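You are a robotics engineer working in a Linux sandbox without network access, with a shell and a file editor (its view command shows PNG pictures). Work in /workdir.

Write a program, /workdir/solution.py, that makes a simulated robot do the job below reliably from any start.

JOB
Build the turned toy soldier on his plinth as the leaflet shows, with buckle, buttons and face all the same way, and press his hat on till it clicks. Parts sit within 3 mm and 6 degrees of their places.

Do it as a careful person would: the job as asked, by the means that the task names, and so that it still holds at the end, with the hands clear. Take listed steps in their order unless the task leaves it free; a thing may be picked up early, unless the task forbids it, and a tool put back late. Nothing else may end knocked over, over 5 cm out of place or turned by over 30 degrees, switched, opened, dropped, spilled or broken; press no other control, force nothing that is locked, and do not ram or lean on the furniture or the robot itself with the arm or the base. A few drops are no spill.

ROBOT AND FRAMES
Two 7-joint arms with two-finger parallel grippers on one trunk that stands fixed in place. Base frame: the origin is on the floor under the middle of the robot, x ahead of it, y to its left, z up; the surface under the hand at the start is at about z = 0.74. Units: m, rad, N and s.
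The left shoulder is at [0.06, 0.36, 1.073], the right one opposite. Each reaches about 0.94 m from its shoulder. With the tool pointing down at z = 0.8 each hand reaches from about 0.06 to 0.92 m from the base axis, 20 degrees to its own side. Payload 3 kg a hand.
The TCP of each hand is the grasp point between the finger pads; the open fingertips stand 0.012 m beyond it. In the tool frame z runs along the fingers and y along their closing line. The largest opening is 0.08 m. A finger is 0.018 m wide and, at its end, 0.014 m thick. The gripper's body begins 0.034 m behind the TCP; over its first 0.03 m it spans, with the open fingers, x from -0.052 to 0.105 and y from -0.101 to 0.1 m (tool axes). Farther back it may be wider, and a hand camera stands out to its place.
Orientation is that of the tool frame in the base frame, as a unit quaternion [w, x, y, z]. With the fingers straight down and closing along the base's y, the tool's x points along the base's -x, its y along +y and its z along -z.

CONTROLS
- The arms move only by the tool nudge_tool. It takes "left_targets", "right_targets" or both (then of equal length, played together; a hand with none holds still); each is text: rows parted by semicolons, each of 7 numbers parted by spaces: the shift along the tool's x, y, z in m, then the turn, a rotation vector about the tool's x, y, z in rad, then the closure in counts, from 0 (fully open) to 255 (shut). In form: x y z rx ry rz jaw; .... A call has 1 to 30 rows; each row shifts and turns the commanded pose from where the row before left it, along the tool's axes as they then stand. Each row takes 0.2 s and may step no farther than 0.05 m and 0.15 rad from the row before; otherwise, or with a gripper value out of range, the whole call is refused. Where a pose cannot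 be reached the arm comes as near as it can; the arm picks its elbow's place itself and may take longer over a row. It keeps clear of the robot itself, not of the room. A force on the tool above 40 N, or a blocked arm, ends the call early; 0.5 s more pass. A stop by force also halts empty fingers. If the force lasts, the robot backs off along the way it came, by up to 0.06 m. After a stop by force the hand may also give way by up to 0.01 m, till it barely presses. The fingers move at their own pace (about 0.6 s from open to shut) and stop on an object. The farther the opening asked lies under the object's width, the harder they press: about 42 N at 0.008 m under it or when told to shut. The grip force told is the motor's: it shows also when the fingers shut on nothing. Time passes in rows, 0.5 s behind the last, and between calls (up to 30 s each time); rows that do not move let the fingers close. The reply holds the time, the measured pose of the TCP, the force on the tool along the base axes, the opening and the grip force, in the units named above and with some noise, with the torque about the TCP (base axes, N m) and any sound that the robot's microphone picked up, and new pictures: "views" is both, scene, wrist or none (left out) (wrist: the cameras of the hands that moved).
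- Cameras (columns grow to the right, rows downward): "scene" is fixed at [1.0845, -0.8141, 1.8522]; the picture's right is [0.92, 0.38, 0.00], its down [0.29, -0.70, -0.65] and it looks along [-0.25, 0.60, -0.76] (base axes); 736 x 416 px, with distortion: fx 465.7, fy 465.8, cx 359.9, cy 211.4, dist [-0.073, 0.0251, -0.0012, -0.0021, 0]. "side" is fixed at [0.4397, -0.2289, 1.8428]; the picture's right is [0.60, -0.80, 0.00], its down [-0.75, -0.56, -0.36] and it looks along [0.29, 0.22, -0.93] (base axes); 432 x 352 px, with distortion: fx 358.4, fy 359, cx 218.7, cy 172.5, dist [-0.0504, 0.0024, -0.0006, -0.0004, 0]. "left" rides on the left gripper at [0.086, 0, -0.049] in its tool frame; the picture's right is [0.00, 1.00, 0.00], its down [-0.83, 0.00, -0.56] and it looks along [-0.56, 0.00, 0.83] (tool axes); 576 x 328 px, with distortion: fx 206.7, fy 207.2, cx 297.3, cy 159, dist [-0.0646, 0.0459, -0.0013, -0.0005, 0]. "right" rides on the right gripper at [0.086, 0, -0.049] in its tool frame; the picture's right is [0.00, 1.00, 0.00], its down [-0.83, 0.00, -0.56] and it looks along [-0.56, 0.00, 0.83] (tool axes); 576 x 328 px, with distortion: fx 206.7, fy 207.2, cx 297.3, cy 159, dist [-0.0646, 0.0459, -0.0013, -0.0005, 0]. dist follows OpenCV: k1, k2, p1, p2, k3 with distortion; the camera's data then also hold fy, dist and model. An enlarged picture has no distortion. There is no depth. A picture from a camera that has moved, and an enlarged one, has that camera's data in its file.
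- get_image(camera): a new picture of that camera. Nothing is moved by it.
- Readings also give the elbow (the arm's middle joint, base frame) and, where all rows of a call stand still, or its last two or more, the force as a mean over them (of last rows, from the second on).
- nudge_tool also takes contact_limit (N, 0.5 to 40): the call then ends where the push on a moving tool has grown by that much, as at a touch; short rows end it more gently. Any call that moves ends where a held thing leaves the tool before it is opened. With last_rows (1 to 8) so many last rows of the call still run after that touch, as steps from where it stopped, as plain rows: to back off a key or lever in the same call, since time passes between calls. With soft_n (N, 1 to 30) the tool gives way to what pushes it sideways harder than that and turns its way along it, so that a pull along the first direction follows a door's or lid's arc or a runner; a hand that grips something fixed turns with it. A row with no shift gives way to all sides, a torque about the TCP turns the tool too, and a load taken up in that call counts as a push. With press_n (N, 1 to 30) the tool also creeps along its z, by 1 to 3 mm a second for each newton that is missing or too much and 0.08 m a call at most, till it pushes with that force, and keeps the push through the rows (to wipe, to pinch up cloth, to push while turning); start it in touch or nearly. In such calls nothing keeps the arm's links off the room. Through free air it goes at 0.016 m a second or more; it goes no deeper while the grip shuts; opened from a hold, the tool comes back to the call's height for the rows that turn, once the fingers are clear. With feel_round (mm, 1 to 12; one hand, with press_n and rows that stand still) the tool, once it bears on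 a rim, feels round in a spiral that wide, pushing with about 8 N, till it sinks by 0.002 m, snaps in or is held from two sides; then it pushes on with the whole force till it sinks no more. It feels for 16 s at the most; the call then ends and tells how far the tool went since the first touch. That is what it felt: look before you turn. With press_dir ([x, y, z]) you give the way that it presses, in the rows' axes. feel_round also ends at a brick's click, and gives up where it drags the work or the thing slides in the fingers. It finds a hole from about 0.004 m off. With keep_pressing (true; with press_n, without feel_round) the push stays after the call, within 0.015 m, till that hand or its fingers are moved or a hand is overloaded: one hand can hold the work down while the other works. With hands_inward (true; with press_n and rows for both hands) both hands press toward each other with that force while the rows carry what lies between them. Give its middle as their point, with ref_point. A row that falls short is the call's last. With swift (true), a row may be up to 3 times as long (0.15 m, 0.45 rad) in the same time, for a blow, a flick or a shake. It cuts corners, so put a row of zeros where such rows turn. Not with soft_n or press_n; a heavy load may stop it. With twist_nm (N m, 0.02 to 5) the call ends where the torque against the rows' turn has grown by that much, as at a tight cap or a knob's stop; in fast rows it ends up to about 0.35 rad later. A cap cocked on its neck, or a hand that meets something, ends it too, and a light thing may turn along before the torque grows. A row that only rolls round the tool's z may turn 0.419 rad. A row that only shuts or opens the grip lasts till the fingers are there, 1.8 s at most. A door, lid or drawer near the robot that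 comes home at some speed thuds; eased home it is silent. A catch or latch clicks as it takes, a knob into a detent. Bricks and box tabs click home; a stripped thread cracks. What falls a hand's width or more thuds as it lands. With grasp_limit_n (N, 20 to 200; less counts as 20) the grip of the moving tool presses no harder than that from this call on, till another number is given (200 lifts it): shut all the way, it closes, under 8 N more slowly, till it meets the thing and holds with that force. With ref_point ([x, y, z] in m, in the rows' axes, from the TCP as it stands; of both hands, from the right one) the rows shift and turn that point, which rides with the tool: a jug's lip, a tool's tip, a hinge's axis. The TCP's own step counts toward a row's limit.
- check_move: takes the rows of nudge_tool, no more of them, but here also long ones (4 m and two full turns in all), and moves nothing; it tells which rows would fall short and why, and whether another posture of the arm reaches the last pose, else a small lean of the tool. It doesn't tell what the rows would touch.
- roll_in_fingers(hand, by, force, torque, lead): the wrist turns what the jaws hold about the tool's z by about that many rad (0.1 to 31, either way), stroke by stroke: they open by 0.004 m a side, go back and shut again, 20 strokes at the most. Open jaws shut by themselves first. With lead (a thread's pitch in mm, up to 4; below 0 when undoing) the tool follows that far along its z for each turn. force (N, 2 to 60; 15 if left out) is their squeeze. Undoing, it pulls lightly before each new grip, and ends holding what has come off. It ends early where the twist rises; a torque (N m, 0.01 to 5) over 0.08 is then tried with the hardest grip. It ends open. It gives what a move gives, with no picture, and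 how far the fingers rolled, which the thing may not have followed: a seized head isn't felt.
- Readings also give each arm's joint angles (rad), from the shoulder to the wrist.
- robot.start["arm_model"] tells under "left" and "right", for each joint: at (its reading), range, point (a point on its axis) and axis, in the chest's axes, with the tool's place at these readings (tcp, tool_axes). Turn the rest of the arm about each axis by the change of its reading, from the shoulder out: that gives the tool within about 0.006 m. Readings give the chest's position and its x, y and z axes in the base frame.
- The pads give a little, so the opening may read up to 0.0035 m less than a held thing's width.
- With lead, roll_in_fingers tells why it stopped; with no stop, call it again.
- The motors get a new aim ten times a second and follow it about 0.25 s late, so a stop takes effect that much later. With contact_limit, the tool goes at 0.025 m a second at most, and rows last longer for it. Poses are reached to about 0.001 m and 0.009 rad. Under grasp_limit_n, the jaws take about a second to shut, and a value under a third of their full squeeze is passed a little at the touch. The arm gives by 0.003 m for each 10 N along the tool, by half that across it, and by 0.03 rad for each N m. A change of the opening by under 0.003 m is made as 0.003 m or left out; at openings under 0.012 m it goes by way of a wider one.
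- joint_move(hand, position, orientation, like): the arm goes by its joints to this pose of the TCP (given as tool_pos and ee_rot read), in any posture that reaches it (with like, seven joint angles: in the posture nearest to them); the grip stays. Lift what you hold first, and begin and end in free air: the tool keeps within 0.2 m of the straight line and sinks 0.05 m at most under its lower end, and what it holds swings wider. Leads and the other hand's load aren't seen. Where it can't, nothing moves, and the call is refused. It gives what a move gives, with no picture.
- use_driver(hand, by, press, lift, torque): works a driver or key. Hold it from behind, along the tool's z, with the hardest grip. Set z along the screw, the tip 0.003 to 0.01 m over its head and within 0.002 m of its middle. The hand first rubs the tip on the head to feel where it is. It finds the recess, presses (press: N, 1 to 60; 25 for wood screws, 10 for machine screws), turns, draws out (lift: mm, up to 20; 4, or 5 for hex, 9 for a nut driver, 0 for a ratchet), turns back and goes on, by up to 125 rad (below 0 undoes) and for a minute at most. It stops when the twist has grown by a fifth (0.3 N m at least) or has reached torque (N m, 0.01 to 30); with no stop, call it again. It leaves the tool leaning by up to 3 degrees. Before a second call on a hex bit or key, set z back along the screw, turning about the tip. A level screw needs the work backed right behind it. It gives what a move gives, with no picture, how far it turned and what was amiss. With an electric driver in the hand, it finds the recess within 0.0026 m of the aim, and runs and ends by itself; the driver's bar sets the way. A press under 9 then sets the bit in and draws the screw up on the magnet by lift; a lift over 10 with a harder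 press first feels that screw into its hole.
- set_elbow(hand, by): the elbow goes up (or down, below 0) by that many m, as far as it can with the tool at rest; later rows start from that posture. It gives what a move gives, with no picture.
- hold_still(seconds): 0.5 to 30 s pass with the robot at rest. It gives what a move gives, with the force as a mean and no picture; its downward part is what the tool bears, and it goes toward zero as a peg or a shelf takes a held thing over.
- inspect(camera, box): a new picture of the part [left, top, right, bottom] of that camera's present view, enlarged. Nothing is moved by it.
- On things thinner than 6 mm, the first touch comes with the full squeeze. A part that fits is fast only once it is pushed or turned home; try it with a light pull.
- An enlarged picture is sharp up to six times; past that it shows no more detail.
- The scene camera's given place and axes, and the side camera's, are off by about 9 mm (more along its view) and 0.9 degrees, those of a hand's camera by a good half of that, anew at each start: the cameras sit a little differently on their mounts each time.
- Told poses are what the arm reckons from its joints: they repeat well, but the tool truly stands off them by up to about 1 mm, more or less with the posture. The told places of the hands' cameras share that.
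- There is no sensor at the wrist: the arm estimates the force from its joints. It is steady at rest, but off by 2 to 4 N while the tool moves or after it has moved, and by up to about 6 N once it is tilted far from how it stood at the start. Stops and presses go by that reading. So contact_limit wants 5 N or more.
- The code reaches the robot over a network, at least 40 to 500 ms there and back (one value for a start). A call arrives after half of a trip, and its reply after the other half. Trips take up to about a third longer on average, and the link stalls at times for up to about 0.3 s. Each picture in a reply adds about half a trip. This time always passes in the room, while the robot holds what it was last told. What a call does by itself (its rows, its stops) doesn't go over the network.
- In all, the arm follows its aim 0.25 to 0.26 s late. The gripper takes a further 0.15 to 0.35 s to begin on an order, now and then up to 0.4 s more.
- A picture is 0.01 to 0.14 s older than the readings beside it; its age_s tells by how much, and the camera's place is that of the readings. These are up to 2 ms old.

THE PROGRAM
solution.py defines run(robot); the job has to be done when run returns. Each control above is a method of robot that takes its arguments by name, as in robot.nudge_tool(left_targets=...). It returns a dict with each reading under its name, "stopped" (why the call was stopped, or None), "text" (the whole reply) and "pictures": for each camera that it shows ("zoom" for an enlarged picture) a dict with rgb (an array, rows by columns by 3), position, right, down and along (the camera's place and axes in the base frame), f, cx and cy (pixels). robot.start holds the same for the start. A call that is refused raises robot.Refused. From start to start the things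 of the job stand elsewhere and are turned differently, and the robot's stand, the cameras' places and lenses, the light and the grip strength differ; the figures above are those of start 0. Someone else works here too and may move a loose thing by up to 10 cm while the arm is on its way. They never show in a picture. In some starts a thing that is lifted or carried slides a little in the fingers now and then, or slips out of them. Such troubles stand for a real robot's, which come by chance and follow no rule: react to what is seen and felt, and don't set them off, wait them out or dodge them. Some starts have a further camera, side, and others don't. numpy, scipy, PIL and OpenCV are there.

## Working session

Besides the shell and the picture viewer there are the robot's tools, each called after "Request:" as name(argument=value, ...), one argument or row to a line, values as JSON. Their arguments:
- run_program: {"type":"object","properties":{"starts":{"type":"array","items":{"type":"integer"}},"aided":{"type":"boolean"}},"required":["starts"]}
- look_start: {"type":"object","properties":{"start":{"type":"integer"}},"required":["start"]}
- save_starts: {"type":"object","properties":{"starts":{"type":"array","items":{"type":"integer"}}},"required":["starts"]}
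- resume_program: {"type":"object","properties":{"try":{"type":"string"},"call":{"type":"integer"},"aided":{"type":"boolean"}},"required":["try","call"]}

Start 0 reads:
clock: 0.0
left_tool_pos: [0.4948, 0.2367, 1.033]
left_ee_rot: [0.0, 0.0, 1.0, 0.0]
left_wrist_force: [0.0, 0.0, 0.0]
left_wrist_torque: [0.0, 0.0, 0.0]
left_width: 0.08
left_finger_force: 0.1
left_joint angles: [0.131, -0.243, 0.141, 2.442, 0.042, 0.941, 0.244]
left_elbow: [0.0622, 0.3479, 1.3989]
right_tool_pos: [0.6632, -0.1823, 1.0488]
right_ee_rot: [0.0, 0.0, 1.0, 0.0]
right_wrist_force: [0.0, 0.0, 0.0]
right_wrist_torque: [0.0, 0.0, 0.0]
right_width: 0.08
right_finger_force: 0.2
right_joint angles: [0.218, 0.262, 0.075, 1.78, -0.021, 1.1, 0.3]
right_elbow: [0.216, -0.3191, 1.3571]
chest position: [-0.0002, 0.0, 1.073]
chest axes: [[1.0, -0.0002, 0.0], [0.0002, 1.0, 0.0], [0.0, 0.0, 1.0]]
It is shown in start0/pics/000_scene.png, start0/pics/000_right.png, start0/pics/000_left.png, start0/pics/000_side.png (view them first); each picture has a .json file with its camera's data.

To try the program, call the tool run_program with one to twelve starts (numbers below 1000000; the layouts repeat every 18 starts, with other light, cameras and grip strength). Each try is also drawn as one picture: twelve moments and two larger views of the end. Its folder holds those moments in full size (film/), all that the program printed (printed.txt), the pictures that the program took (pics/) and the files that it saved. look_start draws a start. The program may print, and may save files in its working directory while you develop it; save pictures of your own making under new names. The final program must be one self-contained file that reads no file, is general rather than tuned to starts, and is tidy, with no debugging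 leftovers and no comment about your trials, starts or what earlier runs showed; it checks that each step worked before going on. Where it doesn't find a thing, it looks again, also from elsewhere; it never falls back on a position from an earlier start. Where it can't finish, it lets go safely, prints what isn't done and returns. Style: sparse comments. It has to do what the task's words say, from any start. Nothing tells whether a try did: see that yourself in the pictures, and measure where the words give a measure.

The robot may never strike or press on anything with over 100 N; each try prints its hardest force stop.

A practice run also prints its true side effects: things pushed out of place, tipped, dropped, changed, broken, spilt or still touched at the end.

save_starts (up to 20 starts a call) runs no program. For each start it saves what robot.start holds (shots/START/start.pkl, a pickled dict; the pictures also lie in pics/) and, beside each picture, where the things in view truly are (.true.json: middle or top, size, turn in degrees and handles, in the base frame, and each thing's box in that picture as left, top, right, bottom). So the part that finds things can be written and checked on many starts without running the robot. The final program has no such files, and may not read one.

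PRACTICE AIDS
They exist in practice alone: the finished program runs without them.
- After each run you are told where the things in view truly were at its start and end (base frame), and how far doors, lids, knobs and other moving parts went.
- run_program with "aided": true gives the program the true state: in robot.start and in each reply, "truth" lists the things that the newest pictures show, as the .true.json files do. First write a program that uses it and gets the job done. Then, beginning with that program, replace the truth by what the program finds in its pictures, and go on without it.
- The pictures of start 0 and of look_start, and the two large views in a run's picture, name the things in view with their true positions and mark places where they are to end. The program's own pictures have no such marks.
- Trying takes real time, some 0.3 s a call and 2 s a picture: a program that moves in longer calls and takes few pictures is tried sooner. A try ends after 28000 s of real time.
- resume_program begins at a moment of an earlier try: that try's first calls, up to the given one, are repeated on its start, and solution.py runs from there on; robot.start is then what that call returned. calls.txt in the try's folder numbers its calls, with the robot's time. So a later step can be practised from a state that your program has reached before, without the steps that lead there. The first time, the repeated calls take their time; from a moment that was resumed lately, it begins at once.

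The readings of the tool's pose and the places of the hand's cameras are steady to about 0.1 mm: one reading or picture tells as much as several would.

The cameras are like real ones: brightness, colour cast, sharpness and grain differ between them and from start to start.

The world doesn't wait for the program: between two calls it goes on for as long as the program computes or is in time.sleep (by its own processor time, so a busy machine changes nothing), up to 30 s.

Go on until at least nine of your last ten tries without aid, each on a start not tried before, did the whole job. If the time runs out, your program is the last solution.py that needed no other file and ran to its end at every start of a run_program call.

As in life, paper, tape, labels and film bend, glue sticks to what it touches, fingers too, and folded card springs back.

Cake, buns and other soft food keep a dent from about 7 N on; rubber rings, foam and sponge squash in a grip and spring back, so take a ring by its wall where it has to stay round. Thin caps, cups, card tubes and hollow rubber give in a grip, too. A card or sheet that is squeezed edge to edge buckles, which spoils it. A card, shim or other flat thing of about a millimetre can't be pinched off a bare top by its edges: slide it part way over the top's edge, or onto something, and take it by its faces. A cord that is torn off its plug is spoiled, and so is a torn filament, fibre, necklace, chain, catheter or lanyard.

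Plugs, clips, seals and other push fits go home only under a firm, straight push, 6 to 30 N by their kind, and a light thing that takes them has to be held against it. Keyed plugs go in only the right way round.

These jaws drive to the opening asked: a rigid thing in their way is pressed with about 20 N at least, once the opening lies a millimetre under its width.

```bash
cd /workdir; ls -laR . | head -50; cat start0/pics/*.json; nproc; free -g
```

```text
.:
total 16
drwxr-xr-x  4 agent agent 4096 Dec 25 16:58 .
drwxr-xr-x 22 root  root  4096 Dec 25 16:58 ..
drwxr-xr-x  2 agent agent 4096 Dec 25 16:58 pics
drwxr-xr-x  3 agent agent 4096 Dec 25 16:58 start0

./pics:
total 8
drwxr-xr-x 2 agent agent 4096 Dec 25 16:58 .
drwxr-xr-x 4 agent agent 4096 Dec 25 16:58 ..

./start0:
total 12
drwxr-xr-x 3 agent agent 4096 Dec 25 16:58 .
drwxr-xr-x 4 agent agent 4096 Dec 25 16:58 ..
drwxr-xr-x 2 agent agent 4096 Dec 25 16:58 pics

./start0/pics:
total 1152
drwxr-xr-x 2 agent agent   4096 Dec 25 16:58 .
drwxr-xr-x 3 agent agent   4096 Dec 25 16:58 ..
-rw-r--r-- 1 agent agent    270 Jan  1  1970 000_left.json
-rw-r--r-- 1 agent agent 253331 Jan  1  1970 000_left.png
-rw-r--r-- 1 agent agent    277 Jan  1  1970 000_right.json
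-rw-r--r-- 1 agent agent 251120 Jan  1  1970 000_right.png
-rw-r--r-- 1 agent agent    275 Jan  1  1970 000_scene.json
-rw-r--r-- 1 agent agent 402751 Jan  1  1970 000_scene.png
-rw-r--r-- 1 agent agent    279 Jan  1  1970 000_side.json
-rw-r--r-- 1 agent agent 240249 Jan  1  1970 000_side.png
{"position": [0.4077, 0.2367, 1.0811], "right": [0.0009, 1.0, 0.0006], "down": [0.826, -0.0011, 0.5638], "along": [0.5638, 0.0, -0.826], "f": 206.7, "cx": 297.3, "cy": 159.0, "fy": 207.2, "dist": [-0.0646, 0.0459, -0.0013, -0.0005, 0], "model": "radial", "age_s": 0.039}{"position": [0.5777, -0.1832, 1.0978], "right": [0.0008, 1.0, 0.0004], "down": [0.8264, -0.0009, 0.5631], "along": [0.5631, -0.0002, -0.8264], "f": 206.7, "cx": 297.3, "cy": 159.0, "fy": 207.2, "dist": [-0.0646, 0.0459, -0.0013, -0.0005, 0], "model": "radial", "age_s": 0.037}{"position": [1.0845, -0.8141, 1.8522], "right": [0.9246, 0.381, 0.0], "down": [0.2889, -0.7011, -0.652], "along": [-0.2484, 0.6028, -0.7583], "f": 465.7, "cx": 359.9, "cy": 211.4, "fy": 465.8, "dist": [-0.073, 0.0251, -0.0012, -0.0021, 0], "model": "radial", "age_s": 0.037}{"position": [0.4397, -0.2289, 1.8428], "right": [0.5983, -0.8013, 0.0], "down": [-0.7468, -0.5577, -0.3622], "along": [0.2902, 0.2167, -0.9321], "f": 358.4, "cx": 218.7, "cy": 172.5, "fy": 359.0, "dist": [-0.0504, 0.0024, -0.0006, -0.0004, 0], "model": "radial", "age_s": 0.033}2
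               total        used        free      shared  buff/cache   available
Mem:               3           0           3           0           0           3
Swap:              0           0           0
```

View /workdir/start0/pics/000_scene.png

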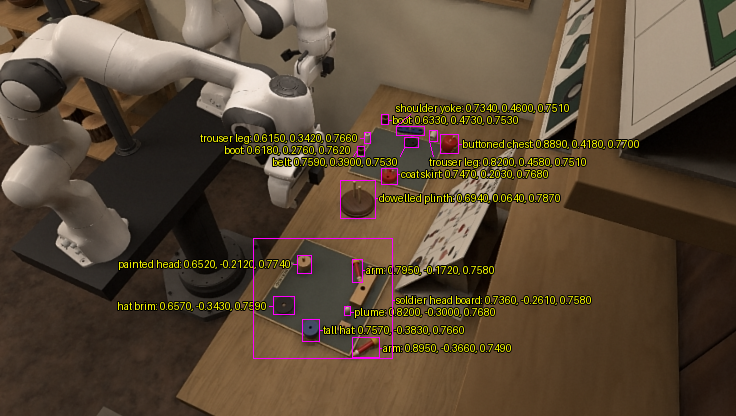

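View /workdir/start0/pics/000_right.png

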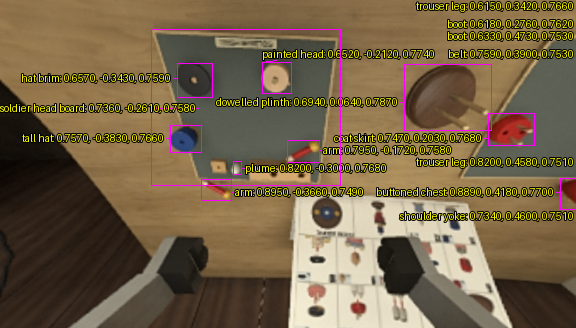

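View /workdir/start0/pics/000_left.png

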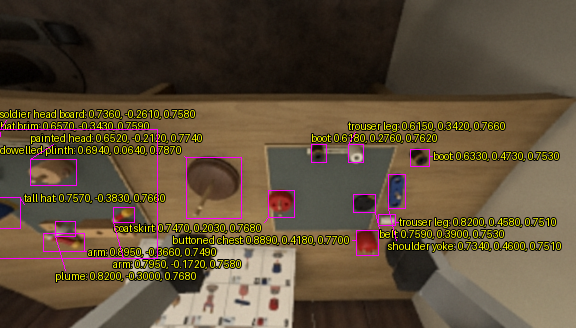

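View /workdir/start0/pics/000_side.png

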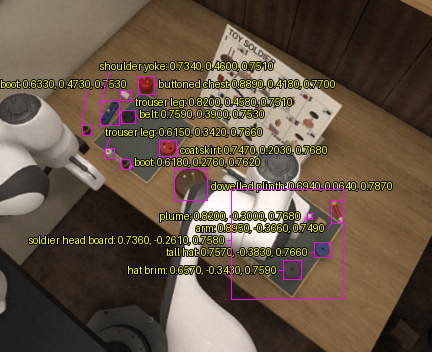

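Request:
save_starts(
  starts=[0,1,2,3,4,5,6,7,8,9,10,11,12,13,14,15,16,17],
)

```text
shots/0: start.pkl, pics/000_scene.true.json, pics/000_right.true.json, pics/000_left.true.json, pics/000_side.true.json
shots/1: start.pkl, pics/000_scene.true.json, pics/000_right.true.json, pics/000_left.true.json, pics/000_side.true.json
shots/2: start.pkl, pics/000_scene.true.json, pics/000_right.true.json, pics/000_left.true.json, pics/000_side.true.json
shots/3: start.pkl, pics/000_scene.true.json, pics/000_right.true.json, pics/000_left.true.json, pics/000_side.true.json
shots/4: start.pkl, pics/000_scene.true.json, pics/000_right.true.json, pics/000_left.true.json, pics/000_side.true.json
shots/5: start.pkl, pics/000_scene.true.json, pics/000_right.true.json, pics/000_left.true.json, pics/000_side.true.json
shots/6: start.pkl, pics/000_scene.true.json, pics/000_right.true.json, pics/000_left.true.json, pics/000_side.true.json
shots/7: start.pkl, pics/000_scene.true.json, pics/000_right.true.json, pics/000_left.true.json, pics/000_side.true.json
shots/8: start.pkl, pics/000_scene.true.json, pics/000_right.true.json, pics/000_left.true.json, pics/000_side.true.json
shots/9: start.pkl, pics/000_scene.true.json, pics/000_right.true.json, pics/000_left.true.json, pics/000_side.true.json
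shots/10: start.pkl, pics/000_scene.true.json, pics/000_right.true.json, pics/000_left.true.json, pics/000_side.true.json
shots/11: start.pkl, pics/000_scene.true.json, pics/000_right.true.json, pics/000_left.true.json, pics/000_side.true.json
shots/12: start.pkl, pics/000_scene.true.json, pics/000_right.true.json, pics/000_left.true.json, pics/000_side.true.json
shots/13: start.pkl, pics/000_scene.true.json, pics/000_right.true.json, pics/000_left.true.json, pics/000_side.true.json
shots/14: start.pkl, pics/000_scene.true.json, pics/000_right.true.json, pics/000_left.true.json, pics/000_side.true.json
shots/15: start.pkl, pics/000_scene.true.json, pics/000_right.true.json, pics/000_left.true.json, pics/000_side.true.json
shots/16: start.pkl, pics/000_scene.true.json, pics/000_right.true.json, pics/000_left.true.json, pics/000_side.true.json
shots/17: start.pkl, pics/000_scene.true.json, pics/000_right.true.json, pics/000_left.true.json, pics/000_side.true.json
```

Request:
look_start(
  start=1,
)

```text
clock: 0.0
left_tool_pos: [0.5711, 0.1827, 1.0103]
left_ee_rot: [0.0, 0.0, 1.0, 0.0]
left_wrist_force: [0.0, 0.0, 0.0]
left_wrist_torque: [0.0, 0.0, 0.0]
left_width: 0.0799
left_finger_force: 0.0
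left_joint angles: [0.253, 0.047, 0.082, 2.175, -0.005, 0.92, 0.337]
left_elbow: [0.1531, 0.329, 1.385]
right_tool_pos: [0.4897, -0.2039, 1.0345]
right_ee_rot: [0.0, 0.0, 1.0, 0.0]
right_wrist_force: [0.0, 0.0, 0.0]
right_wrist_torque: [0.0, 0.0, 0.0]
right_width: 0.0799
right_finger_force: 0.0
right_joint angles: [0.218, -0.227, 0.127, 2.421, 0.035, 0.946, 0.323]
right_elbow: [0.066, -0.3477, 1.399]
chest position: [0.0001, 0.0, 1.0729]
chest axes: [[1.0, -0.0002, 0.0], [0.0002, 1.0, 0.0], [0.0, 0.0, 1.0]]
pictures: runs/002_start1/pics/000_scene.png, runs/002_start1/pics/000_right.png, runs/002_start1/pics/000_left.png, runs/002_start1/pics/000_side.png
```

```bash
cd /workdir; ls shots/0 shots/0/pics; cat shots/0/pics/000_scene.true.json; echo; python3 -c "
import pickle
d=pickle.load(open('shots/0/start.pkl','rb'))
for k,v in d.items():
    if k!='pictures': print(k, v)
for k,v in d['pictures'].items(): print(k,{a:(b if a!='rgb' else b.shape) for a,b in v.items()})
"; python3 -c "import cv2,scipy,numpy;print(cv2.__version__,scipy.__version__,numpy.__version__)"; pip list 2>/dev/null
```

```text
shots/0:
pics
start.pkl

shots/0/pics:
000_left.json
000_left.png
000_left.true.json
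000_right.json
000_right.png
000_right.true.json
000_scene.json
000_scene.png
000_scene.true.json
000_side.json
000_side.png
000_side.true.json
{"time_s": 0.0, "things": [{"name": "dowelled plinth", "centre": [0.694, 0.064, 0.787], "size": [0.11, 0.11, 0.094], "yaw": 148.0, "tilt": 0, "foot_top_z": [0.74, 0.834], "box": [340, 180, 375, 218]}, {"name": "boot", "centre": [0.618, 0.276, 0.762], "size": [0.024, 0.024, 0.026], "yaw": -117.0, "tilt": 0, "foot_top_z": [0.749, 0.775], "box": [357, 146, 364, 156]}, {"name": "trouser leg", "centre": [0.615, 0.342, 0.766], "size": [0.023, 0.023, 0.034], "yaw": 70.0, "tilt": 0, "foot_top_z": [0.749, 0.783], "box": [364, 132, 370, 143]}, {"name": "boot", "centre": [0.633, 0.473, 0.753], "size": [0.024, 0.024, 0.026], "yaw": 121.0, "tilt": 0, "foot_top_z": [0.74, 0.766], "box": [381, 114, 388, 124]}, {"name": "trouser leg", "centre": [0.82, 0.458, 0.751], "size": [0.023, 0.023, 0.034], "yaw": 0.0, "tilt": 90, "foot_top_z": [0.736, 0.765], "box": [429, 130, 437, 141]}, {"name": "coat skirt", "centre": [0.747, 0.203, 0.768], "size": [0.056, 0.056, 0.039], "yaw": -88.0, "tilt": 0, "foot_top_z": [0.749, 0.788], "box": [381, 168, 397, 184]}, {"name": "belt", "centre": [0.759, 0.39, 0.753], "size": [0.049, 0.049, 0.009], "yaw": -120.0, "tilt": 0, "foot_top_z": [0.749, 0.758], "box": [404, 137, 418, 147]}, {"name": "buttoned chest", "centre": [0.889, 0.418, 0.77], "size": [0.052, 0.052, 0.05], "yaw": 75.0, "tilt": 14, "foot_top_z": [0.738, 0.803], "box": [440, 134, 458, 153]}, {"name": "shoulder yoke", "centre": [0.734, 0.46, 0.751], "size": [0.098, 0.028, 0.023], "yaw": -169.0, "tilt": 0, "foot_top_z": [0.74, 0.763], "box": [396, 126, 424, 135]}, {"name": "arm", "centre": [0.895, -0.366, 0.749], "size": [0.021, 0.021, 0.073], "yaw": 145.0,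 "tilt": 85, "foot_top_z": [0.735, 0.762], "box": [352, 337, 379, 357]}, {"name": "arm", "centre": [0.795, -0.172, 0.758], "size": [0.021, 0.021, 0.073], "yaw": -146.0, "tilt": 85, "foot_top_z": [0.744, 0.771], "box": [352, 259, 362, 282]}, {"name": "painted head", "centre": [0.652, -0.212, 0.774], "size": [0.039, 0.039, 0.05], "yaw": 152.0, "tilt": 0, "foot_top_z": [0.749, 0.799], "box": [297, 255, 311, 273]}, {"name": "hat brim", "centre": [0.657, -0.343, 0.759], "size": [0.052, 0.052, 0.005], "yaw": -93.0, "tilt": 0, "foot_top_z": [0.757, 0.762], "box": [273, 296, 294, 314]}, {"name": "plume", "centre": [0.82, -0.3, 0.768], "size": [0.016, 0.016, 0.039], "yaw": 102.0, "tilt": 0, "foot_top_z": [0.749, 0.788], "box": [344, 306, 350, 315]}, {"name": "tall hat", "centre": [0.757, -0.383, 0.766], "size": [0.042, 0.042, 0.034], "yaw": 172.0, "tilt": 0, "foot_top_z": [0.749, 0.783], "box": [302, 319, 319, 341]}, {"name": "soldier head board", "centre": [0.736, -0.261, 0.758], "size": [0.27, 0.28, 0.037], "yaw": -93.0, "tilt": 0, "foot_top_z": [0.74, 0.777], "box": [253, 238, 392, 358]}]}
stopped None
text clock: 0.0
left_tool_pos: [0.4948, 0.2367, 1.033]
left_ee_rot: [0.0, 0.0, 1.0, 0.0]
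left_wrist_force: [0.0, 0.0, 0.0]
left_wrist_torque: [0.0, 0.0, 0.0]
left_width: 0.08
left_finger_force: 0.1
left_joint angles: [0.131, -0.243, 0.141, 2.442, 0.042, 0.941, 0.244]
left_elbow: [0.0622, 0.3479, 1.3989]
right_tool_pos: [0.6632, -0.1823, 1.0488]
right_ee_rot: [0.0, 0.0, 1.0, 0.0]
right_wrist_force: [0.0, 0.0, 0.0]
right_wrist_torque: [0.0, 0.0, 0.0]
right_width: 0.08
right_finger_force: 0.2
right_joint angles: [0.218, 0.262, 0.075, 1.78, -0.021, 1.1, 0.3]
right_elbow: [0.216, -0.3191, 1.3571]
chest position: [-0.0002, 0.0, 1.073]
chest axes: [[1.0, -0.0002, 0.0], [0.0002, 1.0, 0.0], [0.0, 0.0, 1.0]]
clock 0.0
left_tool_pos [0.4948, 0.2367, 1.033]
left_ee_rot [0.0, 0.0, 1.0, 0.0]
left_wrist_force [0.0, 0.0, 0.0]
left_wrist_torque [0.0, 0.0, 0.0]
left_width 0.08
left_finger_force 0.1
left_joint angles [0.131, -0.243, 0.141, 2.442, 0.042, 0.941, 0.244]
left_elbow [0.0622, 0.3479, 1.3989]
right_tool_pos [0.6632, -0.1823, 1.0488]
right_ee_rot [0.0, 0.0, 1.0, 0.0]
right_wrist_force [0.0, 0.0, 0.0]
right_wrist_torque [0.0, 0.0, 0.0]
right_width 0.08
right_finger_force 0.2
right_joint angles [0.218, 0.262, 0.075, 1.78, -0.021, 1.1, 0.3]
right_elbow [0.216, -0.3191, 1.3571]
chest position [-0.0002, 0.0, 1.073]
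chest axes [[1.0, -0.0002, 0.0], [0.0002, 1.0, 0.0], [0.0, 0.0, 1.0]]
arm_model {'left': {'at': [0.1316, -0.2433, 0.14102, 2.44224, 0.04119, 0.94003, 0.244], 'range': [[-2.86234, 2.86234], [-1.72788, 1.72788], [-2.86234, 2.86234], [0.10472, 3.03687], [-2.86234, 2.86234], [-0.57596, 3.12414], [-3.64774, 2.07694]], 'point': [[0.06, 0.36, 0.0], [0.06, 0.36, 0.0], [-0.0155, 0.37, 0.3067], [0.0616, 0.3481, 0.3264], [0.409, 0.2581, 0.1667], [0.409, 0.2581, 0.1667], [0.4944, 0.2368, 0.0598]], 'axis': [[0.0, 0.0, -1.0], [0.1313, 0.9913, 0.0], [0.2388, -0.0316, -0.9706], [0.2653, 0.9636, 0.0339], [-0.784, 0.1951, 0.5892], [0.2419, 0.9703, 0.0006], [-0.0008, -0.0004, 1.0]], 'slides': [False, False, False, False, False, False, False], 'tcp': [0.4945, 0.2369, -0.0402], 'tool_axes': [[-1.0, 0.0003, -0.0008], [0.0003, 1.0, 0.0004], [0.0008, 0.0004, -1.0]]}, 'right': {'at': [0.21886, 0.26267, 0.0747, 1.78024, -0.02182, 1.09973, 0.30089], 'range': [[-2.86234, 2.86234], [-1.72788, 1.72788], [-2.86234, 2.86234], [0.10472, 3.03687], [-2.86234, 2.86234], [-0.57596, 3.12414], [-3.64774, 2.07694]], 'point': [[0.06, -0.36, 0.0], [0.06, -0.36, 0.0], [0.1401, -0.3422, 0.3052], [0.2163, -0.3189, 0.2838], [0.5794, -0.2082, 0.183], [0.5794, -0.2082, 0.183], [0.6634, -0.1821, 0.0759]], 'axis': [[0.0, 0.0, 1.0], [-0.2171, 0.9762, 0.0], [0.2535, 0.0564, 0.9657], [-0.2868, 0.9578, 0.0194], [0.851, 0.264, -0.454], [-0.2963, 0.9551, 0.0], [-0.0003, -0.0001, -1.0]], 'slides': [False, False, False, False, False, False, False], 'tcp': [0.6634, -0.1821, -0.0241], 'tool_axes': [[-1.0, 0.0001, 0.0003], [0.0001, 1.0, -0.0001], [-0.0003, -0.0001, -1.0]]}}
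scene {'position': array([ 1.0845, -0.8141,  1.8522]), 'right': array([0.9246, 0.381 , 0.    ]), 'down': array([ 0.2889, -0.7011, -0.652 ]), 'along': array([-0.2484,  0.6028, -0.7583]), 'f': 465.7, 'cx': 359.9, 'cy': 211.4, 'fy': 465.8, 'dist': array([-0.073 ,  0.0251, -0.0012, -0.0021,  0.    ]), 'model': 'radial', 'age_s': 0.037, 'rgb': (416, 736, 3)}
right {'position': array([ 0.5777, -0.1832,  1.0978]), 'right': array([8.e-04, 1.e+00, 4.e-04]), 'down': array([ 0.8264, -0.0009,  0.5631]), 'along': array([ 5.631e-01, -2.000e-04, -8.264e-01]), 'f': 206.7, 'cx': 297.3, 'cy': 159.0, 'fy': 207.2, 'dist': array([-0.0646,  0.0459, -0.0013, -0.0005,  0.    ]), 'model': 'radial', 'age_s': 0.037, 'rgb': (328, 576, 3)}
left {'position': array([0.4077, 0.2367, 1.0811]), 'right': array([9.e-04, 1.e+00, 6.e-04]), 'down': array([ 0.826 , -0.0011,  0.5638]), 'along': array([ 0.5638,  0.    , -0.826 ]), 'f': 206.7, 'cx': 297.3, 'cy': 159.0, 'fy': 207.2, 'dist': array([-0.0646,  0.0459, -0.0013, -0.0005,  0.    ]), 'model': 'radial', 'age_s': 0.039, 'rgb': (328, 576, 3)}
side {'position': array([ 0.4397, -0.2289,  1.8428]), 'right': array([ 0.5983, -0.8013,  0.    ]), 'down': array([-0.7468, -0.5577, -0.3622]), 'along': array([ 0.2902,  0.2167, -0.9321]), 'f': 358.4, 'cx': 218.7, 'cy': 172.5, 'fy': 359.0, 'dist': array([-0.0504,  0.0024, -0.0006, -0.0004,  0.    ]), 'model': 'radial', 'age_s': 0.033, 'rgb': (352, 432, 3)}
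4.12.0 1.16.1 2.3.5
```

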